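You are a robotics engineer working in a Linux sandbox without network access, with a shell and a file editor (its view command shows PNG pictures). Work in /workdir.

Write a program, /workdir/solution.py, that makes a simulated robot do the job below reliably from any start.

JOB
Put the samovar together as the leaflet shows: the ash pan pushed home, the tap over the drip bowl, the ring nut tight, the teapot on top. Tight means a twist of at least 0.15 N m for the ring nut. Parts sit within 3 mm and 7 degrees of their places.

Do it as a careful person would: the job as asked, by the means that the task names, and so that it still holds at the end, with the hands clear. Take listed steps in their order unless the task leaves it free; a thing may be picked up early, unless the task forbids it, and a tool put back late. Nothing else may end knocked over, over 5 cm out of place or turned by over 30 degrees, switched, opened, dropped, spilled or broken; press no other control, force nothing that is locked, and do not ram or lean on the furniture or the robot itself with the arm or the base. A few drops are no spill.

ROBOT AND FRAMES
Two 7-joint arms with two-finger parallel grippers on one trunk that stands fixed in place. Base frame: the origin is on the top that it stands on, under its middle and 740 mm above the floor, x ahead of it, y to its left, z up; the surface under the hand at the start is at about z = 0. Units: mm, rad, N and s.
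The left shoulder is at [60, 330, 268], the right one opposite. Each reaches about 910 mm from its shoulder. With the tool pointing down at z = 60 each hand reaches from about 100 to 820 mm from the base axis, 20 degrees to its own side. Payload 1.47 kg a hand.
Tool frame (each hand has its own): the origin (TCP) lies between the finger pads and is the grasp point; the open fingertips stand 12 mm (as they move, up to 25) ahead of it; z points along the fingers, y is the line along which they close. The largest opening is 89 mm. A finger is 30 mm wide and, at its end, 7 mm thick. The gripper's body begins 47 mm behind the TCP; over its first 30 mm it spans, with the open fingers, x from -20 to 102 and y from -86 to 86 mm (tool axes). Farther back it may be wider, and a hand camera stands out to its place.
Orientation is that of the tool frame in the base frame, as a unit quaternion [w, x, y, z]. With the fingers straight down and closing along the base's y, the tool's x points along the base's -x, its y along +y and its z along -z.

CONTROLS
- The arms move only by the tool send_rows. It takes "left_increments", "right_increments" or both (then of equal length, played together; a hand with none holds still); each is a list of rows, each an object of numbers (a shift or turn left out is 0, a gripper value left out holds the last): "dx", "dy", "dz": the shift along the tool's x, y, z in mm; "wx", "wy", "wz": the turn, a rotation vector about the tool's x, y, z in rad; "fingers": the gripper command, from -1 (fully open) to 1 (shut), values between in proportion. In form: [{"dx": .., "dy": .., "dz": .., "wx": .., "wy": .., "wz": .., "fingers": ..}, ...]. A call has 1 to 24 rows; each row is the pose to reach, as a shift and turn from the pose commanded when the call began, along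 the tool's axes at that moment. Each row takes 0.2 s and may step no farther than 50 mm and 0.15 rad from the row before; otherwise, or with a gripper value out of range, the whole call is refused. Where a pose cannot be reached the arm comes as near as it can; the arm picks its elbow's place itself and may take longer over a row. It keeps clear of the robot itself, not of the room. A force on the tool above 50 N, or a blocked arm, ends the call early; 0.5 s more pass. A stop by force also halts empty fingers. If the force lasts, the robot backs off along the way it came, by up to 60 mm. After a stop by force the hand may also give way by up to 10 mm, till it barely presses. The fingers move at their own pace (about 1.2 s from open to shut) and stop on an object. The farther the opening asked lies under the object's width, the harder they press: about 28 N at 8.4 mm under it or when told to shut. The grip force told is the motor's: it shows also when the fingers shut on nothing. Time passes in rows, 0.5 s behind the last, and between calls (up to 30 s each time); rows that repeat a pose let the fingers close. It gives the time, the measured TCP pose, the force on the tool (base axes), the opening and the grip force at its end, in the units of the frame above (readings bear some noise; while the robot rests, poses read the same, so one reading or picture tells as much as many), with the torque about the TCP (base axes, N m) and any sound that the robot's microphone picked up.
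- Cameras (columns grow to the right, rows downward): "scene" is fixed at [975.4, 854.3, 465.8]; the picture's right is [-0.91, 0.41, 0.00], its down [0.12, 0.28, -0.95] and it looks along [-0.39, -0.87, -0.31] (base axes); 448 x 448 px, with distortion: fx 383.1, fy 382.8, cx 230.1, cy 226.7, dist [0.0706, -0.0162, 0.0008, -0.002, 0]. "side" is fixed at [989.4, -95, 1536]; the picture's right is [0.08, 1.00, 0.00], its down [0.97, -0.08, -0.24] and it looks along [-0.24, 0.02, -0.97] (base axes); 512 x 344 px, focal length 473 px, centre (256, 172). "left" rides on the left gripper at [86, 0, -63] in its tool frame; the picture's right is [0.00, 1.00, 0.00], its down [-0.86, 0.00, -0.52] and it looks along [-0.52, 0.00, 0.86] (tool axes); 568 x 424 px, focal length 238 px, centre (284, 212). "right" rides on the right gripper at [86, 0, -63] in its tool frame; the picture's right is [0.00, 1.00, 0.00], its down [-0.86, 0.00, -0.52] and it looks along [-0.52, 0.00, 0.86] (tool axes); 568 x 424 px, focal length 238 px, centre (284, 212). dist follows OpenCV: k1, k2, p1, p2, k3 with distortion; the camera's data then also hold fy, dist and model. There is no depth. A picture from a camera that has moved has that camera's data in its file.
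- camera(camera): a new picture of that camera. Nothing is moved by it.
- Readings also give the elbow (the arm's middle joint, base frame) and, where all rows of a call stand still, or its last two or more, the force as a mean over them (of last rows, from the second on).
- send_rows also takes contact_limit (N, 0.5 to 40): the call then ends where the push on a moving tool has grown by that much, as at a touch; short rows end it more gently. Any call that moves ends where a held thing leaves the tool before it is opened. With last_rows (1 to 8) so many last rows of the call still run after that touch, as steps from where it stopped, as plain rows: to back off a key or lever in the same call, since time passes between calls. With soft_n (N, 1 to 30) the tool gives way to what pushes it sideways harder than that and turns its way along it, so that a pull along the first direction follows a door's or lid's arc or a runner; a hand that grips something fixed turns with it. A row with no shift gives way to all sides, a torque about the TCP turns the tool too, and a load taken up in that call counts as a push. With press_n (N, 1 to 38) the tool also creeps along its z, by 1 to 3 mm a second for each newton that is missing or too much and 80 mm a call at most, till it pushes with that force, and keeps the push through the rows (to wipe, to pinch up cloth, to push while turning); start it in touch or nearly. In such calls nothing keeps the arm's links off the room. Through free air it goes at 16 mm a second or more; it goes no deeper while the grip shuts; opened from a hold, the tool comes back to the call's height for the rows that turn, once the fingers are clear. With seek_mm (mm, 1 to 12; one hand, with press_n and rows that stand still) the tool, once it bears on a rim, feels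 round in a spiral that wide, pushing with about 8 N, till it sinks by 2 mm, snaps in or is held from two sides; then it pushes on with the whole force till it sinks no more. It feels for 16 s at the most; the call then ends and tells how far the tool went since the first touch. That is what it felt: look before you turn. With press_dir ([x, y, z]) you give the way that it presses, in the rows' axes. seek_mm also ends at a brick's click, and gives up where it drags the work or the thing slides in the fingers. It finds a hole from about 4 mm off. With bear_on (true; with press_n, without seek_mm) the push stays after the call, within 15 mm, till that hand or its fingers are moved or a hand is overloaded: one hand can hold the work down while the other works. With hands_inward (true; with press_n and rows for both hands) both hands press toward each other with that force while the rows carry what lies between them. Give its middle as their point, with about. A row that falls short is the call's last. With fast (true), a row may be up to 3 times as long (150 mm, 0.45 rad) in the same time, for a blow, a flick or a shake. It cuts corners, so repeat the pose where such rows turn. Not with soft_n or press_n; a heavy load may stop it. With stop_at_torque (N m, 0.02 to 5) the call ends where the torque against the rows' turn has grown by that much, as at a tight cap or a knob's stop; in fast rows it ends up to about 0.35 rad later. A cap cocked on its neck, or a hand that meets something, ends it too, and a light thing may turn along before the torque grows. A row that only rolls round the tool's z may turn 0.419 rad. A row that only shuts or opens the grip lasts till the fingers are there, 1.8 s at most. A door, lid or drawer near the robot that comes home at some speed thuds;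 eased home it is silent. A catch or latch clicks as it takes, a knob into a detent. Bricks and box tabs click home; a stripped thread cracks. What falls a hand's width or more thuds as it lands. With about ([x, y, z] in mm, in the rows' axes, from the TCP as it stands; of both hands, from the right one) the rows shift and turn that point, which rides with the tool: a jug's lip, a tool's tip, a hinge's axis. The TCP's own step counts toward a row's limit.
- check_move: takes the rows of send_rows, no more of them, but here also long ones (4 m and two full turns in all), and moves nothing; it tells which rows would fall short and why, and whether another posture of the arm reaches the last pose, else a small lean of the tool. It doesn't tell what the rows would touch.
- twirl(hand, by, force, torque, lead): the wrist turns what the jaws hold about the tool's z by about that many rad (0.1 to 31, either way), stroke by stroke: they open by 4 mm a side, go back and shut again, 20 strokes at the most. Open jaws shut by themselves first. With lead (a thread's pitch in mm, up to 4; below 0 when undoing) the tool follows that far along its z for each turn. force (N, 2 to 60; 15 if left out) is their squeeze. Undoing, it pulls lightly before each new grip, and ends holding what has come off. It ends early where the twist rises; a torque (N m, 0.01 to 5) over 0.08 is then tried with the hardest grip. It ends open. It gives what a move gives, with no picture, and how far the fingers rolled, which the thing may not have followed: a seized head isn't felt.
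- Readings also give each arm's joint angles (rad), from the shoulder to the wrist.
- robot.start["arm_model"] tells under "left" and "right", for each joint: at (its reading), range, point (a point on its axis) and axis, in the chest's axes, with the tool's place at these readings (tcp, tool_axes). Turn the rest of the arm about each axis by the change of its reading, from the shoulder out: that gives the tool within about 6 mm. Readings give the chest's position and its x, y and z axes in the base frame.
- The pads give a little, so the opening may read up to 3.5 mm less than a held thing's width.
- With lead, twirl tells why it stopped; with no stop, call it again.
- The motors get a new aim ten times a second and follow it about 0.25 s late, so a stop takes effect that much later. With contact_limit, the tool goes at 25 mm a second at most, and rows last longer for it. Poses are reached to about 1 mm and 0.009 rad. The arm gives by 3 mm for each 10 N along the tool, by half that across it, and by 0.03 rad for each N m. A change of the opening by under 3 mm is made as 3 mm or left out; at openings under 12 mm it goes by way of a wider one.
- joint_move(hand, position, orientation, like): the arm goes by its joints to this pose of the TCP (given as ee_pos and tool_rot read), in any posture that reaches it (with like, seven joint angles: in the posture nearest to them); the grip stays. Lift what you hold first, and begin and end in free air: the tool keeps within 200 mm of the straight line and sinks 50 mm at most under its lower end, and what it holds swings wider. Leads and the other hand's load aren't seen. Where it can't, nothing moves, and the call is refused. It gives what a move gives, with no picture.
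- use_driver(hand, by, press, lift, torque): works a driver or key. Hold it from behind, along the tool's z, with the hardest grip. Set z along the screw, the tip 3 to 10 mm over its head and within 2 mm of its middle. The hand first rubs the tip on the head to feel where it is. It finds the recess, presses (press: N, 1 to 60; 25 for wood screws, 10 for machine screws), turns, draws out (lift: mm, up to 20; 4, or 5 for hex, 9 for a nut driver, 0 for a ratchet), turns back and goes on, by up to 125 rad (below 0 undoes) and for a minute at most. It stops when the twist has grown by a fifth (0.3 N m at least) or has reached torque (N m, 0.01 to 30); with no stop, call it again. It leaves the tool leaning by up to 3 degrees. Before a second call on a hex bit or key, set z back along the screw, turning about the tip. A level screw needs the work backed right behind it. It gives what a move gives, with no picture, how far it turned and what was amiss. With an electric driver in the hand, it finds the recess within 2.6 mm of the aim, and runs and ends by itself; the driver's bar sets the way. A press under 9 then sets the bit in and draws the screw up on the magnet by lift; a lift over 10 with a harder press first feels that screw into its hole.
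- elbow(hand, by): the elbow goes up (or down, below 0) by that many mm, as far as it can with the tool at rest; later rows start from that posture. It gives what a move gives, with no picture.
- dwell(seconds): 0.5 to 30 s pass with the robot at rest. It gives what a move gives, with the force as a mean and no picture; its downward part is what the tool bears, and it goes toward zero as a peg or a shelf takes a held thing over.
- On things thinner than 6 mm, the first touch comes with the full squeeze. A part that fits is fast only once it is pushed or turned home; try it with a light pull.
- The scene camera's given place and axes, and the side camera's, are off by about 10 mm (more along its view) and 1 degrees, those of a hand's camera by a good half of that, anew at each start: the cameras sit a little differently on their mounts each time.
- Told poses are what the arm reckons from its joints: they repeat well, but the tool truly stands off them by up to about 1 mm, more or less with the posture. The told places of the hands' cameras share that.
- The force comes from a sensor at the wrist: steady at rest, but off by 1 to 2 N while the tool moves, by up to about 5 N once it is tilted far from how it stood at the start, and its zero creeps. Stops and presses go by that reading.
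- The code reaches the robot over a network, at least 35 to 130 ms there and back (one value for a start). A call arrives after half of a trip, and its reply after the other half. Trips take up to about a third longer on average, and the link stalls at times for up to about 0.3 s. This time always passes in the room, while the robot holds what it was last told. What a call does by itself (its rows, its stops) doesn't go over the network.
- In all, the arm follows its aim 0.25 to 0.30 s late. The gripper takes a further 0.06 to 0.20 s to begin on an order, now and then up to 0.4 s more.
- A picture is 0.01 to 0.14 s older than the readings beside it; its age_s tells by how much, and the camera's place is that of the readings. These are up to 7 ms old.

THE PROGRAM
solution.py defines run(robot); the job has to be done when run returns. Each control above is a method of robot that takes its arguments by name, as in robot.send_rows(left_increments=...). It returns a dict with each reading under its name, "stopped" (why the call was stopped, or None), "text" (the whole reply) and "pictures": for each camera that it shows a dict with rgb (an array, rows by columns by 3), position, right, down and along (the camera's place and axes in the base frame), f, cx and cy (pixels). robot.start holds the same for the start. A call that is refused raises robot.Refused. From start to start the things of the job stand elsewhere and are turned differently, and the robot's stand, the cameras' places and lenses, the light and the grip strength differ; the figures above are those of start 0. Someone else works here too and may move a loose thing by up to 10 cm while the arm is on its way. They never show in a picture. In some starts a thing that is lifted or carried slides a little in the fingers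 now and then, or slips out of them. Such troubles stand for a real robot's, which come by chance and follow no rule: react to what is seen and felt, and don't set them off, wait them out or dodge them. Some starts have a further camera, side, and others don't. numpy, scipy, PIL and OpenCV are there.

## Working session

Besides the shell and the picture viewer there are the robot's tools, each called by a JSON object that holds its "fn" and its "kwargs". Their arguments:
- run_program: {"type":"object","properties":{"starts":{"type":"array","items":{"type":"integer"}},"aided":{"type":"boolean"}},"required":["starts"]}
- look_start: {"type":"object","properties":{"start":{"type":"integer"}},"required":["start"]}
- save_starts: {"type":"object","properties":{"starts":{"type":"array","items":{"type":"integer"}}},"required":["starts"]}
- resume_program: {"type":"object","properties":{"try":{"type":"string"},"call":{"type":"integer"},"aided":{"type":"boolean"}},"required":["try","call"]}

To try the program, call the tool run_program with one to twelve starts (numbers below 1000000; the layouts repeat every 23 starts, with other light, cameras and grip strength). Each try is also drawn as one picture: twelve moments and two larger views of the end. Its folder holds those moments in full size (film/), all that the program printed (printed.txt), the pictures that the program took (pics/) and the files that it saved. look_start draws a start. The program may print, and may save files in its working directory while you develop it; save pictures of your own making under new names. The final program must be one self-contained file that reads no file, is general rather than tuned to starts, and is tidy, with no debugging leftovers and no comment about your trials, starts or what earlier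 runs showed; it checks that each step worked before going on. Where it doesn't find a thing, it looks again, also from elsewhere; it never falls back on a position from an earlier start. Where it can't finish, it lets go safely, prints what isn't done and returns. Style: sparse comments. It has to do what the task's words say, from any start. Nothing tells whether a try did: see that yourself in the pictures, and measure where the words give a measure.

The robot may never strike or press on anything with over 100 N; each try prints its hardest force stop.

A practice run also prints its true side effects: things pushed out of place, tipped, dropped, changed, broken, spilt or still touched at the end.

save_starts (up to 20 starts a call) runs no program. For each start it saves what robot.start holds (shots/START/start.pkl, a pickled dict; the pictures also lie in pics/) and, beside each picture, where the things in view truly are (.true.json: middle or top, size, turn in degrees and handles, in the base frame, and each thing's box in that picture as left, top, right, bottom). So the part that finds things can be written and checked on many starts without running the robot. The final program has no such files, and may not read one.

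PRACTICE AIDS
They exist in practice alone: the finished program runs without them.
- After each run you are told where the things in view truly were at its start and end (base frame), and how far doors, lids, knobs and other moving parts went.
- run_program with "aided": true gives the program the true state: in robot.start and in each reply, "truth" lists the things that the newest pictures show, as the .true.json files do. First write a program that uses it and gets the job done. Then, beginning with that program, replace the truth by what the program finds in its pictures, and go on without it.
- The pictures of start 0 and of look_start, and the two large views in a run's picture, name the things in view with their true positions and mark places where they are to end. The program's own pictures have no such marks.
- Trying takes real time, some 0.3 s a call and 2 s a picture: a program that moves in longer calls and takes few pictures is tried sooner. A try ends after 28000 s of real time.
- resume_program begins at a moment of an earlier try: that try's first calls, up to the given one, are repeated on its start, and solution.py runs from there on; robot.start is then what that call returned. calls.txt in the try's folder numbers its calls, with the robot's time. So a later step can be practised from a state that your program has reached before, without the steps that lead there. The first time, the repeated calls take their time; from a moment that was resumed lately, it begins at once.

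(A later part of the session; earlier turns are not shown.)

View /workdir/v/a.png

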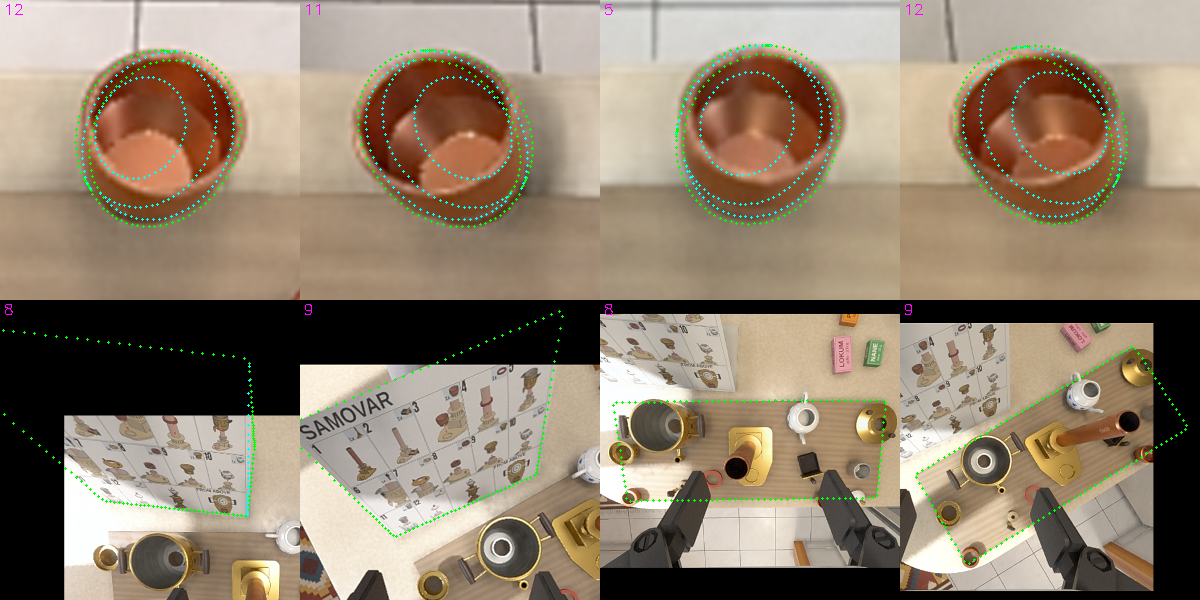

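```bash
cd /workdir; ls; wc -l src/*; cat mk.sh; cat src/a_kin.py src/b_geo.py
```

```text
__pycache__
ba2.py
ba_mounts.pkl
ba_test.py
d4
d5
dev.py
devtail.py
dimfit.py
e1.py
e2.py
fing.pkl
fing_fit.py
ja.py
kin_test.py
lg.sh
lib0.py
meas.py
mk.sh
mont.py
o1.txt
o2.txt
offl.py
pics
plan_test.py
runs
shapes0.py
shots
show2.py
solution.py
src
start0
t.py
t1.py
t2.py
truth_all.txt
v
vw.py
zoom.py
  162 src/a_kin.py
  192 src/b_geo.py
  177 src/c_parts.py
  126 src/d_see.py
  110 src/e_find.py
  221 src/f_plan.py
  128 src/g_hand.py
  293 src/h_job.py
 1409 total
#!/bin/bash
cd /workdir; cat src/[a-z]_*.py "$@" > solution.py; python3 -m py_compile solution.py
"""Assemble the samovar in the leaflet's order.

Parts are found by fitting their outlines to hand-camera pictures, grips and
paths are chosen with a model of the arms and the table, and each part is
lowered by feel and checked before the next one is taken.
"""
from contextlib import contextmanager
from functools import partial
from itertools import islice, product

import cv2
import numpy as np
from scipy.optimize import least_squares
from scipy.sparse.csgraph import dijkstra
from scipy.spatial.transform import Rotation

HANDS = ('left', 'right')
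UP = np.array([0., 0., 1.])
rad = np.radians
norm = np.linalg.norm


# ---------------------------------------------------------------- frames

def frame(p=(0, 0, 0), R=None):
    T = np.eye(4)
    T[:3, 3] = p
    if R is not None:
        T[:3, :3] = R
    return T


def turn(v):
    return Rotation.from_rotvec(v).as_matrix()


def turn_of(R):
    return Rotation.from_matrix(R).as_rotvec()


def about_z(a):
    return turn([0, 0, a])


def about_y(a):
    return turn([0, a, 0])


def inv(T):
    return frame(-T[:3, :3].T @ T[:3, 3], T[:3, :3].T)


def apply(T, p):
    return np.asarray(p, float) @ T[:3, :3].T + T[:3, 3]


def shifted(T, d):
    T = np.array(T)
    T[..., :3, 3] += d
    return T


def unit(v):
    return v / np.maximum(norm(v, axis=-1, keepdims=True), 1e-9)


def wrap(a):
    return (a + np.pi) % (2 * np.pi) - np.pi


def yaw_of(T):
    return np.arctan2(T[1, 0] - T[0, 1], T[0, 0] + T[1, 1])


def tilt_of(T):
    return np.arccos(np.clip(T[2, 2], -1, 1))


def upright(p, yaw=0.):
    return frame(p, about_z(yaw))


def hand_axes(heading, pitch):
    """Tool axes with the camera toward `heading` and the fingers leaning that way by `pitch`."""
    return about_z(heading) @ about_y(-pitch) @ np.diag([1., -1., -1.])


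def between(A, B, t):
    return frame(A[:3, 3] + t * (B[:3, 3] - A[:3, 3]), A[:3, :3] @ turn(t * turn_of(A[:3, :3].T @ B[:3, :3])))


# ---------------------------------------------------------------- arms

# link, place on the upstretched arm (x, z from the shoulder), radius
ARM_BALLS = [(2, 0, 90, 60), (2, 0, 150, 60), (2, 10, 200, 60), (2, 30, 245, 64), (2, 52, 293, 76), (3, 0, 320, 66),
             (4, -25, 390, 60), (4, -25, 460, 60), (4, -25, 530, 60), (4, -25, 590, 64), (4, -25, 636, 72),
             (5, -101, 620, 58), (5, -101, 675, 54), (5, -101, 722, 48)]


class Arm:
    """Batched kinematics of one arm."""

    def __init__(self, model, chest):
        self.limits = np.array(model['range'])
        self.origin = np.array(model['at'])
        self.axis = unit(np.array(model['axis']) @ chest[:3, :3].T)
        self.point = apply(chest, model['point'])
        u, _, v = np.linalg.svd(np.array(model['tool_axes']).T)
        self.tool = chest @ frame(model['tcp'], u @ v)
        self.cross = np.array([np.cross(np.eye(3), a) for a in self.axis])
        self.shoulder = self.point[0]
        self.sense = np.sign(self.axis[0, 2])
        straight = self.links(np.zeros((1, 7)))[0]
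        self.carrier = [link for link, *_ in ARM_BALLS]
        self.radii = np.array([r for *_, r in ARM_BALLS])
        self.spots = np.array([[*apply(inv(straight[link]), self.shoulder + (x, 0, z)), 1]
                               for link, x, z, _ in ARM_BALLS])

    def links(self, q):
        d = q - self.origin
        M = np.zeros(d.shape + (4, 4))
        M[..., :3, :3] = (np.eye(3) + np.sin(d)[..., None, None] * self.cross
                          + (1 - np.cos(d))[..., None, None] * (self.cross @ self.cross))
        M[..., :3, 3] = self.point - np.einsum('njab,jb->nja', M[..., :3, :3], self.point)
        M[..., 3, 3] = 1
        for j in range(1, 7):
            M[:, j] = M[:, j - 1] @ M[:, j]
        return M

    def pose(self, q):
        return self.links(np.atleast_2d(q))[:, 6] @ self.tool

    def balls(self, q):
        return np.einsum('nkab,kb->nka', self.links(np.atleast_2d(q))[:, self.carrier, :3], self.spots)

    def solve(self, T, seed=None):
        """Elbow-up joint angles for the poses T, and whether each pose is reached."""
        T = np.asarray(T).reshape(-1, 4, 4)
        if seed is None:
            w = T[:, :3, 3] - 247 * T[:, :3, 2] - self.shoulder
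            q = np.tile([0., 0.2, 0., 1.6, 0., 1.2, 0.], (len(T), 1))
            q[:, 0] = self.sense * np.arctan2(w[:, 1], w[:, 0])
            D = self.pose(q)[:, :3, :3].transpose(0, 2, 1) @ T[:, :3, :3]
            q[:, 6] = self.sense * np.arctan2(D[:, 1, 0] - D[:, 0, 1], D[:, 0, 0] + D[:, 1, 1])
        else:
            q = np.array(np.broadcast_to(seed, (len(T), 7)), float)
        ease = np.diag([0, 0, 2., 0, .25, 0, 0])
        for _ in range(22):
            M = self.links(q)
            now = M[:, 6] @ self.tool
            a = np.einsum('njab,jb->nja', M[..., :3, :3], self.axis)
            p = np.einsum('njab,jb->nja', M[..., :3, :3], self.point) + M[..., :3, 3]
            J = np.concatenate([np.cross(a, now[:, None, :3, 3] - p), 200 * a], 2)
            e = np.c_[T[:, :3, 3] - now[:, :3, 3], 200 * turn_of(T[:, :3, :3] @ now[:, :3, :3].transpose(0, 2, 1))]
            miss = norm(e, axis=1)
            H = J @ J.transpose(0, 2, 1) + ease + (.2 + 15 * miss)[:, None, None] * np.eye(7)
            step = np.linalg.solve(H, J @ e[..., None] - (q @ ease)[..., None])[..., 0]
            q += step / np.maximum(1, abs(step).max(1, keepdims=True) / .5)
            q[:, :6] = np.clip(q[:, :6], self.limits[:6, 0] + .05, self.limits[:6, 1] - .05)
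            q[:, 3] = np.maximum(q[:, 3], .5)
        q[:, 6] = wrap(q[:, 6])
        return q, (miss < 1) & (abs(q[:, 6]) < self.limits[6, 1] - .08)


# ---------------------------------------------------------------- solids

class Solid:
    """A counter-clockwise polygon, swept into a body by a subclass and set at `place` in its part."""

    def __init__(self, polygon, place=None, drawn=True):
        self.a = np.array(polygon, float)
        if np.sum(self.a[:, 0] * np.roll(self.a[:, 1], -1) - self.a[:, 1] * np.roll(self.a[:, 0], -1)) < 0:
            self.a = self.a[::-1]
        self.d = np.roll(self.a, -1, 0) - self.a
        self.length = norm(self.d, axis=1)
        self.normal = unit(self.d[:, ::-1] * [1, -1])
        self.before = np.roll(self.normal, 1, 0)
        self.sharp = (self.normal * self.before).sum(1) < .8
        self.place = np.eye(4) if place is None else place
        self.back = inv(self.place)
        self.drawn = drawn

    def flat_distance(self, p, sides=slice(None)):
        w = p[:, None] - self.a
        t = np.clip((w * self.d).sum(2) / self.length ** 2, 0, 1)
        gap = norm(w - t[..., None] * self.d, axis=2)[:, sides].min(1)
        crosses = (w[..., 1] >= 0) != (w[..., 1] >= self.d[:, 1])
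        left = (self.d[:, 0] * w[..., 1] - self.d[:, 1] * w[..., 0]) * self.d[:, 1] > 0
        return np.where((crosses & left).sum(1) % 2, -gap, gap)


def spread(length, step):
    n = max(1, int(round(length / step)))
    return (np.arange(n) + .5) / n


def within(p, bounds, reach):
    return np.maximum(bounds[0] - p, p - bounds[1]).max(-1) < reach


def ring_points(r, z, angle):
    return np.stack(np.broadcast_arrays(r * np.cos(angle), r * np.sin(angle), z), -1)


class Lathe(Solid):
    """The polygon (radius, height) turned about z."""

    def __init__(self, polygon, place=None, drawn=True):
        super().__init__(polygon, place, drawn)
        r, top = self.a.max(0)
        self.bounds = np.array([[-r, -r, self.a[:, 1].min()], [r, r, top]])

    def distance(self, p):
        off_axis = (self.a[:, 0] > 0) | (self.d[:, 0] != 0)
        return self.flat_distance(np.c_[np.hypot(p[:, 0], p[:, 1]) + 1e-6, p[:, 2]], off_axis)

    def hits(self, p, ray):
        dz = np.where(abs(self.d[:, 1]) < 1e-3, 1e-3, self.d[:, 1])
        k = self.d[:, 0] / dz
        r, dr = self.a[:, 0] + k * (p[:, 2:] - self.a[:, 1]), k * ray[:, 2:]
        a = (ray[:, :2] ** 2).sum(1)[:, None] - dr ** 2 + 1e-9
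        b = (p[:, :2] * ray[:, :2]).sum(1)[:, None] - r * dr
        root = b * b - a * ((p[:, :2] ** 2).sum(1)[:, None] - r * r)
        hit = False
        for sign in (-1, 1):
            t = (-b + sign * np.sqrt(abs(root))) / a
            along = (p[:, 2:] + t * ray[:, 2:] - self.a[:, 1]) / dz
            hit = hit | (root > 0) & (t > 0) & (t < 1) & (along >= 0) & (along <= 1)
        return hit.any(1)

    def outline(self, eye, step):
        """Points, tangents, outward normals and silhouette flags of the edges seen from the eye."""
        reach, toward = np.hypot(eye[0], eye[1]) + 1e-6, np.arctan2(eye[1], eye[0])
        for (r, z), d, n, m, sharp, size in zip(self.a, self.d, self.normal, self.before, self.sharp, self.length):
            if r > 0:
                angle = 2 * np.pi * spread(2 * np.pi * r, step)
                out = reach * np.cos(angle - toward) - r
                rim = (n[0] * out + n[1] * (eye[2] - z) > 0) != (m[0] * out + m[1] * (eye[2] - z) > 0)
                angle, rim = angle[rim | sharp], rim[rim | sharp]
                yield (ring_points(r, z, angle), ring_points(1, 0, angle + np.pi / 2),
                       ring_points(*unit(n + m), angle), rim)
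            if n[0] > .05 and size > step / 2 and abs(cos := (r - n[1] * (eye[2] - z) / n[0]) / reach) < 1:
                t = spread(size, step)
                for angle in toward + np.arccos(cos) * np.array([[-1], [1]]) * np.ones(len(t)):
                    yield (ring_points(r + t * d[0], z + t * d[1], angle), ring_points(*d / size, angle),
                           ring_points(*n, angle), t > 0)

    def surface(self, step):
        for (r, z), d, n, size in zip(self.a, self.d, self.normal, self.length):
            for t in spread(size, step) if r > 0 or d[0] else ():
                angle = 2 * np.pi * spread(2 * np.pi * (r + t * d[0]), step)
                yield ring_points(r + t * d[0], z + t * d[1], angle), ring_points(*n, angle)


class Prism(Solid):
    """The polygon (x, y) drawn up from z = low to z = high."""

    def __init__(self, polygon, low, high, place=None, drawn=True):
        super().__init__(polygon, place, drawn)
        self.low, self.high = low, high
        self.bounds = np.array([[*self.a.min(0), low], [*self.a.max(0), high]])

    def distance(self, p):
        d = np.c_[self.flat_distance(p[:, :2]), np.maximum(self.low - p[:, 2], p[:, 2] - self.high)]
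        return norm(np.maximum(d, 0), axis=1) + np.minimum(d.max(1), 0)

    def hits(self, p, ray):
        n = np.r_[np.c_[self.normal, 0 * self.length], [UP, -UP]]
        room = np.r_[(self.normal * self.a).sum(1), self.high, -self.low] - p @ n.T
        rate = ray @ n.T + 1e-9
        t = room / rate
        return np.where(rate < 0, t, 0).max(1) < np.minimum(np.where(rate > 0, t, 1).min(1), 1)

    def outline(self, eye, step):
        for a, d, n, m, sharp, size in zip(self.a, self.d, self.normal, self.before, self.sharp, self.length):
            faces = n @ (eye[:2] - a) > 0
            t = spread(size, step)[:, None]
            for z, up in ((self.low, -1), (self.high, 1)) if size > step / 2 else ():
                yield (np.c_[a + t * d, z + 0 * t], np.r_[d / size, 0] + 0 * t, np.r_[n, up] * .7 + 0 * t,
                       np.full(len(t), faces != (up * (eye[2] - z) > 0)))
            rim = faces != (m @ (eye[:2] - a) > 0)
            if (sharp or rim) and self.high - self.low > step / 2:
                t = spread(self.high - self.low, step)[:, None]
                yield (np.c_[a + 0 * t, self.low + t * (self.high - self.low)], UP + 0 * t,
                       np.r_[unit(n + m), 0] + 0 * t, np.full(len(t), rim))

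    def surface(self, step):
        for a, d, n, size in zip(self.a, self.d, self.normal, self.length):
            t = spread(size, step)[:, None]
            for z in self.low + (self.high - self.low) * spread(self.high - self.low, step):
                yield np.c_[a + t * d, z + 0 * t], np.r_[n, 0] + 0 * t
        low, span = self.a.min(0), np.ptp(self.a, axis=0)
        grid = np.stack(np.meshgrid(spread(span[0], step), spread(span[1], step)), -1).reshape(-1, 2) * span + low
        grid = grid[self.flat_distance(grid) < 0]
        for z, up in ((self.low, -UP), (self.high, UP)):
            yield np.c_[grid, np.full(len(grid), z)], np.tile(up, (len(grid), 1))


def box(x0, x1, y0, y1, z0, z1, drawn=True):
    return Prism([(x0, y0), (x1, y0), (x1, y1), (x0, y1)], z0, z1, drawn=drawn)


def tube(inner, outer, low, high, x=0, y=0, drawn=True):
    return Lathe([(inner, low), (outer, low), (outer, high), (inner, high)], frame([x, y, 0]), drawn)


def rod(a, b, r0, r1=None, drawn=True):
    """A round bar; only its long sides count as edges."""
    d = np.subtract(b, a, dtype=float)
    place = frame(a, Rotation.align_vectors([d], [UP])[0].as_matrix())
    bar = Lathe([(0, 0), (r0, 0), (r1 or r0, norm(d)), (0, norm(d))], place, drawn)
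    bar.sharp[:] = False
    return bar


class Shape:
    """Solids in one frame, each with the name of its material."""

    def __init__(self, step=5, **by_material):
        self.solids = [s for group in by_material.values() for s in group]
        skin = [(apply(s.place, p), n @ s.place[:3, :3].T, np.full(len(p), name))
                for name, group in by_material.items() for s in group for p, n in s.surface(step)]
        self.skin, self.facing, self.material = map(np.concatenate, zip(*skin))
        self.bounds = np.array([self.skin.min(0) - 3, self.skin.max(0) + 3])
        self.centre = self.bounds.mean(0)
        self.radius = norm(self.skin - self.centre, axis=1).max() + 3

    def distance(self, p, reach):
        """The signed distance of each point, or its reach where it lies farther off."""
        found = np.array(reach, float)
        for s in self.solids:
            q = apply(s.back, p)
            near = within(q, s.bounds, found.clip(0))
            if near.any():
                found[near] = np.minimum(found[near], s.distance(q[near]))
        return found

    def hides(self, p, eye):
        hidden = np.zeros(len(p), bool)
        ray = eye - p
        t = np.clip(((self.centre - p) * ray).sum(1) / (ray * ray).sum(1), 0, 1)
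        near = norm(p + t[:, None] * ray - self.centre, axis=1) < self.radius
        for s in self.solids if near.any() else ():
            q = apply(s.back, p[near])
            hidden[near] |= s.hits(q, apply(s.back, eye) - q)
        return hidden

    def outline(self, eye, step):
        """The edge points that the shape itself doesn't hide, with tangents and weights."""
        found = [(apply(s.place, p), t @ s.place[:3, :3].T, n @ s.place[:3, :3].T, rim)
                 for s in self.solids if s.drawn for p, t, n, rim in s.outline(apply(s.back, eye), step)]
        p, t, n, rim = map(np.concatenate, zip(*found))
        seen = ~self.hides(p + .4 * n, eye)
        return p[seen], t[seen], np.where(rim[seen], 1, .6)
```

```bash
cd /workdir; cat src/c_parts.py src/d_see.py
```

```text
# ---------------------------------------------------------------- gripper

WIDEST = 88.7
MOUNT = frame([86.35, 0, -63.2], about_y(-.5437) @ about_z(np.pi / 2))


def linkage(width):
    sin = (width / 2 - 8.94) / 55
    return sin, np.sqrt(1 - sin ** 2)


def fingertip(width):
    return 55 * linkage(width)[1] - 30


def gripper_balls(width):
    """The gripper as balls (x, y, z, radius) in the tool frame."""
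    (sin, cos), tip = linkage(width), fingertip(width)
    side = [(x, width / 2 + 4, tip - z, 4) for x in (-12, -4, 4, 12) for z in (4, 11, 18)]
    side += [(x, width / 2 + 6.5, tip - z, 6.5) for x in (-10, 0, 10) for z in (26, 36)]
    side += [(x, y + along * sin + out * cos, z + along * cos - out * sin, 9) for x in (-7, 7)
             for y, z, along, out in ((20, -76, 55, 0), (20, -76, 35, 0), (35, -91, 55, 0), (35, -91, 47, 16),
                                      (35, -91, 28, 14))]
    side += [(0, 10, -67, 21), (0, 31, -67, 21), (0, 22, -95, 31), (0, 16, -125, 37)]
    camera = [(86, 0, -63, 19), (72, 0, -77, 9), (60, 0, -89, 9), (48, 0, -102, 9)]
    return np.r_[side, np.multiply(side, [1, -1, 1, 1]), camera]


def gripper_corners(width):
    """Corner points of the blocks that stand in the hand camera's picture."""
    tip = fingertip(width)
    blocks = [((-15, 18), (0, 8), (-30, 0)), ((-15, 18), (0, 14), (-45, -18)), ((-15, 12), (0, 30), (-70, -42))]
    corners = [np.array(list(product(*block))) + [0, width / 2, tip] for block in blocks]
    body = np.array(list(product((-22, 22), (-55, 55), (-60, -45))), float)
    return corners + [c * [1, -1, 1] for c in corners] + [body]


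def pinches(point, depth, width, headings, pitches):
    """Tool poses that take a band of that depth, with the fingers reaching down to `point`."""
    pad = np.array(list(product(np.linspace(-16, 16, 33), [0], fingertip(width) - np.arange(36))))
    poses = []
    for heading, pitch in product(rad(headings), rad(pitches)):
        R = hand_axes(heading, pitch)
        p = pad @ R.T
        low = p[:, 2].min()
        poses.append(frame(np.subtract(point, [*p[p[:, 2] < low + depth, :2].mean(0), low]), R))
    return poses


# ---------------------------------------------------------------- parts

ROUND = 24
SIDEWAYS = frame(R=[[0, 0, 1], [1, 0, 0], [0, 1, 0]])
PITCHES = (-30, -15, 0, 15, 30, 45, 60)


class Part:
    """A thing on the table. A loose part belongs `at` a point of the part it goes `on`, coming from `entry`."""

    def __init__(self, name, shape, turns=ROUND, on=None, at=(0, 0, 0), entry=(0, 0, 0), grips=(), width=0,
                 gape=22, squeeze=10, margin=4, drop=0, play=(0,), push=6, short=2.5, sight=None):
        self.name, self.shape, self.turns = name, shape, turns
        self.on, self.at, self.entry = on, np.array(at, float), np.array(entry, float)
        self.grips, self.width, self.opening = np.array(grips), width, min(width + gape, WIDEST)
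        self.squeeze, self.margin, self.drop, self.play = squeeze, margin, drop, rad(play)
        self.push, self.short = push, short
        self.sight = shape.centre if sight is None else sight
        self.awkward = np.array([2.5 * np.arctan2(G[2, 0], -G[2, 2]) ** 2 for G in grips])
        self.pose, self.placed = None, False
        cells = np.unique((shape.skin // (4 + shape.radius / 10)).astype(int), axis=0, return_index=True)[1]
        self.balls = np.c_[shape.skin[cells], np.full(len(cells), 2)]

    def twins(self, T):
        return np.array([T @ upright((0, 0, 0), 2 * np.pi * k / self.turns) for k in range(self.turns)])

    def centre(self):
        return apply(self.pose, self.shape.centre)

    def home(self):
        return upright(apply(self.on.pose, self.at), yaw_of(self.on.pose))

    def lead_in(self):
        """Where the hand lets go of it, and the way from there back to where it is free."""
        home = self.home()
        return raised(home, self.drop), home[:3, :3] @ self.entry - self.drop * UP


def bodies(parts):
    return [(part.shape, part.pose) for part in parts]


def make_base():
    half = [(-54.5, 58), (-51, 66.5), (-42.5, 70), (56, 70), (132, 41), (140, 29.5)]
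    return Part('samovar base', Shape(
        brass=[Prism(half + [(x, -y) for x, y in half[::-1]], 0, 7.5), box(-39, 39, -39, 39, 40.5, 44),
               box(31.5, 35.5, -36, 36, 7.5, 40.5), box(-35.5, -31.5, -36, 36, 7.5, 40.5),
               box(-31.5, 31.5, -36, -33, 7.5, 40.5, False), tube(0, 27, 44, 75, drawn=False),
               tube(0, 35.5, 75, 80), tube(22, 24.5, 7.5, 9.5, x=103.3)],
        copper=[tube(17.5, 20, 80, 256)]), turns=1, margin=1, sight=(30, 0, 90), width=40,
        grips=pinches((0, 0, 228), 28, 40, range(0, 360, 15), (0, 15, 30)))


def make_tank(base):
    bar = [(0, -28.5), (6, -28.5), (8.2, -12), (8.2, 12), (6, 28.5), (0, 28.5)]
    wall = [(22.5, 0), (36, 0), (55, 25), (64, 50), (64, 118), (59.5, 118), (59.5, 50), (52, 26), (37, 9), (22.5, 9)]
    tap = [(0, 10), (4.2, 10), (5.2, 20), (9.8, 23), (9.8, 48.5), (7, 48.5), (7, 24), (0, 24)]
    stays = [rod((19 * x, 59 * y, 92), (24 * x, 98 * y, 96.5), 3) for x, y in product((-1, 1), repeat=2)]
    grips = [upright((0, 0, 0), a) @ G for a in np.arange(24) * np.pi / 12
             for G in pinches((61.7, 0, 88), 30, 4.5, (90, -90), (30, 45, 60))]
    return Part('samovar tank', Shape(
        steel=[Lathe(wall)], brass=[Lathe(tap, frame([100, 0, 0])), rod((58, 0, 34), (91, 0, 34), 5), *stays],
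        dark=[Lathe(bar, frame([0, y, 96.5]) @ SIDEWAYS) for y in (-98, 98)]),
        turns=1, on=base, at=(0, 0, 88), entry=(0, 0, 168), grips=grips, width=9.5, gape=16)


def make_teapot(crown):
    body = [(0, 0), (30.5, 0), (30.5, 3), (40, 15), (46.5, 31), (41.5, 50), (27.3, 63), (27.3, 66), (23, 66),
            (23, 5), (0, 5)]
    loop = [(0, 40, 50.5), (0, 65, 52), (0, 72, 38), (0, 65, 27), (0, 42, 22)]
    return Part('teapot', Shape(china=[
        Lathe(body), rod((0, -42, 25), (0, -60, 40), 7, 5.5), rod((0, -60, 40), (0, -72, 61.5), 5.5, 4),
        *(rod(a, b, 4.5) for a, b in zip(loop, loop[1:]))]),
        turns=1, on=crown, at=(0, 0, 33), entry=(0, 0, 7), width=9, gape=20,
        grips=pinches((0, 66, 25), 30, 9, (90, -90), PITCHES))


def make_parts():
    """The base and the loose parts in the leaflet's order."""
    base = make_base()
    pan = Part('ash pan', Shape(
        black=[box(-28, 28, -32.5, 33, 0, 24)], brass=[box(-33.5, 33.5, 33, 36, 0, 33.5), box(-5, 5, 36, 58, 3, 6)],
        dark=[Lathe([(0, 7), (7.3, 7), (7.3, 27.5), (5, 30), (0, 30)], frame([0, 58.5, 0]))]),
        turns=1, on=base, at=(0, 3.3, 7.5), entry=(0, 69, 0), width=14.5, gape=20,
        grips=pinches((0, 66, 10), 18, 14.5, (90, -90), (-22, -15, -9, -4, 4, 9, 15, 30))
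        + pinches((0, 58.5, 10), 18, 14.5, (75, 90, 105, -75, -90, -105), PITCHES))
    bowl = Part('drip bowl', Shape(copper=[Lathe(
        [(0, 0), (20.5, 0), (20.5, 5), (27, 14), (28.5, 32), (26, 32), (25.8, 14), (17.5, 4), (0, 4)])]),
        on=base, at=(103.3, 0, 7.5), entry=(0, 0, 3), width=57, grips=pinches((0, 0, 16), 16, 57, [0], PITCHES))
    ring = Part('sealing ring', Shape(rubber=[tube(21.3, 30, 0, 8)]), on=base, at=(0, 0, 80), entry=(0, 0, 176),
                width=60, squeeze=2, drop=85, grips=pinches((0, 0, 1), 7, 60, [0], PITCHES))
    tank = make_tank(base)
    head = [(4.5, 27), (11.8, 39.5), (11.8, 42.5), (2.8, 52)]
    key = Part('tap key', Shape(
        brass=[Lathe([(0, 0), (5, 0), (5.5, 24), (7.5, 24), (7.5, 27), (0, 27)])],
        dark=[Prism(head + [(-y, z) for y, z in head[::-1]], -3, 3, SIDEWAYS)]),
        turns=2, on=tank, at=(100, 0, 24.5), entry=(0, 0, 24), width=6, gape=22, drop=6, push=3.5,
        play=(0, -15, 15, -30, 30, -45, 45), grips=pinches((0, 0, 39), 11, 6, [90], PITCHES))
    knob = [(0, 10), (7.2, 10), (7.2, 28), (5.5, 29.5), (0, 29.5)]
    lid = Part('tank lid', Shape(
        brass=[Lathe([(57, 0), (59, 0), (59, 5.5), (65, 5.5), (65, 8), (34, 18), (30, 22), (21.5, 22), (21.5, 17),
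                      (57, 5)])], dark=[Lathe(knob, frame([0, y, 0])) for y in (-52, 52)]),
        turns=2, on=tank, at=(0, 0, 112.5), entry=(0, 0, 50), width=14.4, gape=14,
        grips=pinches((0, 52, 19), 10, 14.4, (0, 180), PITCHES))
    nut = Part('ring nut', Shape(copper=[tube(20.8, 27.8, 0, 18)]), on=base, at=(0, 0, 222), entry=(0, 0, 34),
               width=55.5, grips=pinches((0, 0, 5), 13, 55.5, [0], PITCHES))
    crown = Part('crown', Shape(brass=[Lathe(
        [(21.7, 0), (24.8, 0), (24.8, 21), (37, 32), (37.8, 40), (35, 40), (33, 33), (23.8, 33), (21.7, 24)])]),
        on=base, at=(0, 0, 240), entry=(0, 0, 16), width=75.5, grips=pinches((0, 0, 24), 16, 75.5, [0], PITCHES))
    teapot = make_teapot(crown)
    infuser = Part('infuser', Shape(steel=[Lathe(
        [(0, 0), (19.5, 0), (22, 36), (27, 36), (27, 46), (22.5, 46), (18.8, 1.5), (0, 1.5)])]),
        on=teapot, at=(0, 0, 30.5), entry=(0, 0, 36), width=54, grips=pinches((0, 0, 37), 9, 54, [0], PITCHES))
    cap = Part('teapot lid', Shape(
        china=[Lathe([(0, 0), (20, 0), (20, 7), (26.8, 7), (26.8, 10), (18, 17), (5, 23), (0, 23)])],
        brass=[Lathe([(0, 23), (3, 23), (3, 25), (7, 30), (7, 37), (1.5, 43), (0, 43)])]),
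        on=infuser, at=(0, 0, 39.5), entry=(0, 0, 7), width=14, grips=pinches((0, 0, 25), 12, 14, [0], PITCHES))
    return base, [pan, bowl, ring, tank, key, lid, nut, crown, teapot, infuser, cap]


def make_fixtures():
    board = Part('board', Shape(25, wood=[box(-165, 165, -430, 430, 0, 12)]), turns=2, margin=0)
    leaflet = Part('leaflet', Shape(25, china=[
        Prism([(-96, 0), (96, 0), (49, 265)], -210, 210, upright((0, 0, 0), np.pi / 2) @ SIDEWAYS)]), turns=1, margin=15)
    stand = Part('key stand', Shape(wood=[tube(5.5, 12, 0, 16)]))
    return board, leaflet, stand


# ---------------------------------------------------------------- pictures

# usual tones and their scatter
COLOURS = {'dark': [(.27, .27, 3.95), (.14, .2, .35)], 'black': [(.18, .14, 3.5), (.14, .16, .45)],
           'brass': [(.3, .8, 4.7), (.17, .25, .8)], 'copper': [(.62, .48, 4.55), (.2, .22, .8)],
           'china': [(.08, .11, 5.25), (.1, .11, .45)], 'steel': [(.08, .12, 4.9), (.1, .11, .8)],
           'rubber': [(.82, .28, 4.7), (.25, .16, .6)], 'wood': [(.25, .33, 4.8), (.12, .12, .45)]}


def blur(image, sigma):
    return cv2.GaussianBlur(image, (0, 0), sigma)


def sample(image, u):
    flat = u.reshape(-1, 2).astype(np.float32)
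    grid = np.resize(flat, (len(flat) // 1024 + 1, 1024, 2))
    found = cv2.remap(image, grid, None, cv2.INTER_LINEAR).reshape((-1,) + image.shape[2:])
    return found[:len(flat)].reshape(u.shape[:-1] + image.shape[2:])


def across(u, ahead):
    return unit(ahead - u)[..., ::-1] * [1, -1]


def edge_tensor(rgb, mask):
    grey = rgb.mean(2)
    mixed = np.dstack([grey, blur(rgb @ np.float32([[1, 0], [-1, .8], [0, -.8]]), .7)])
    scale = mask[..., None] / 8 / (blur(grey, 3)[..., None] + 30)
    gx, gy = cv2.Sobel(mixed, -1, 1, 0) * scale, cv2.Sobel(mixed, -1, 0, 1) * scale
    return np.dstack([(gx * gx).sum(2), (gx * gy).sum(2), (gy * gy).sum(2)])


def contrast(J, n):
    """How much more the picture changes along n than across it."""
    along = J[..., 0] * n[..., 0] ** 2 + 2 * J[..., 1] * n[..., 0] * n[..., 1] + J[..., 2] * n[..., 1] ** 2
    return np.maximum(np.sqrt(abs(along)) - 1.5 * np.sqrt(abs(J[..., 0] + J[..., 2] - along)), 0)


def edginess(change):
    return change ** 2 / (change ** 2 + .025 ** 2)


def tones(rgb):
    """Log ratios of red to green and green to blue, and log brightness."""
    c = np.log(rgb + 8)
    return np.stack([c[..., 0] - c[..., 1], c[..., 1] - c[..., 2], c.mean(-1)], -1)


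def likeness(tone, material):
    usual, scatter = np.float32(COLOURS[material])
    return np.exp(-.5 * (((tone - usual) / scatter) ** 2).sum(-1))


class View:
    """A picture with its camera's pose; `cover` lists corner points of what blocks its sight."""

    def __init__(self, picture, pose, cover=()):
        self.eye, self.back = pose[:3, 3], inv(pose)
        self.focal, self.middle = picture['f'], np.array([picture['cx'], picture['cy']]) - .5
        self.rgb = blur(picture['rgb'].astype(np.float32), .6)
        self.open = np.zeros(self.rgb.shape[:2], np.float32)
        self.open[3:-3, 3:-3] = 1
        for corners in cover:
            cv2.fillConvexPoly(self.open, cv2.convexHull(self.project(corners).round().astype(np.int32)), 0)
        self.open = cv2.erode(self.open, np.ones((5, 5)))
        self.tensor = edge_tensor(self.rgb, self.open)

    def project(self, p):
        c = apply(self.back, p)
        return c[..., :2] / np.maximum(c[..., 2:], 1) * self.focal + self.middle

    def shows(self, p):
        return (sample(self.open, self.project(p)) > .99) & (apply(self.back, p)[..., 2] > 10)

    def edges(self, p, tangent, blurred):
        """For model edge points: image normals, offsets to the picture's edges and how sure these are."""
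        u = self.project(p)
        n = across(u, self.project(p + .1 * tangent))
        steps = int(5 * blurred) + 4
        offset = np.arange(-steps, steps + 1) * .5
        e = contrast(sample(self.tensor, u[:, None] + offset[:, None] * n[:, None]), n[:, None])
        before, here, after = e[:, :-2], e[:, 1:-1], e[:, 2:]
        offset = offset[1:-1] + .25 * ((after - before) / np.maximum(2 * here - before - after, 1e-6)).clip(-1, 1)
        pull = ((here > before) & (here >= after)) * edginess(here) * np.exp(-.5 * (offset / blurred) ** 2)
        share = pull ** 2 / ((pull ** 2).sum(1, keepdims=True) + 1e-9)
        return n, (share * offset).sum(1), pull.max(1)

    def outline(self, shape, T, others=()):
        step = np.clip(3 * norm(apply(T, shape.centre) - self.eye) / self.focal, 1.5, 6)
        p, tangent, weight = shape.outline(apply(inv(T), self.eye), step)
        p, tangent = apply(T, p), tangent @ T[:3, :3].T
        seen = self.shows(p)
        for other, pose in others:
            back = inv(pose)
            seen[seen] = ~other.hides(apply(back, p[seen] + .6 * unit(self.eye - p[seen])), apply(back, self.eye))
        return p[seen], tangent[seen], weight[seen]


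def fit(bodies, views, others, give, blurs=(3, 2, 1.3, .8), focus=None):
    """The rigid motion, expected within `give`, that lays (shape, pose) pairs on the edges seen; and the match."""
    pivot = apply(bodies[0][1], bodies[0][0].centre) if focus is None else focus
    M, stiff, match = np.eye(4), 1 / np.square(give), 0
    for blurred in blurs:
        moved, back = [(shape, M @ T) for shape, T in bodies], inv(M)
        outlines = [[np.concatenate(a) for a in zip(*(view.outline(*body, others + moved[:k] + moved[k + 1:])
                                                      for k, body in enumerate(moved)))] for view in views]
        for _ in range(4):
            centre, since = apply(M, pivot), M @ back
            H, b, found, total = np.diag(stiff), -stiff * np.r_[centre - pivot, turn_of(M[:3, :3])], 0, 5
            for view, (p, tangent, weight) in zip(views, outlines):
                if len(p):
                    p = apply(since, p)
                    if focus is not None:
                        weight = weight * 2 / (1 + (norm(p - centre, axis=1) / 35) ** 2)
                    n, offset, sure = view.edges(p, tangent @ since[:3, :3].T, blurred)
                    c = apply(view.back, p)
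                    g = np.c_[n, -(n * c[:, :2]).sum(1) / c[:, 2]] * view.focal / c[:, 2:] @ view.back[:3, :3]
                    J = np.c_[g, np.cross(p - centre, g)]
                    w = weight * sure / (2 * blurred ** 2 + 2)
                    H, b = H + J.T * w @ J, b + J.T @ (w * offset)
                    found, total = found + weight @ sure, total + weight.sum()
            step = 1.3 * np.linalg.solve(H, b)
            M, match = frame(centre + step[:3], turn(step[3:])) @ frame(-centre) @ M, found / total
    return M, match
```

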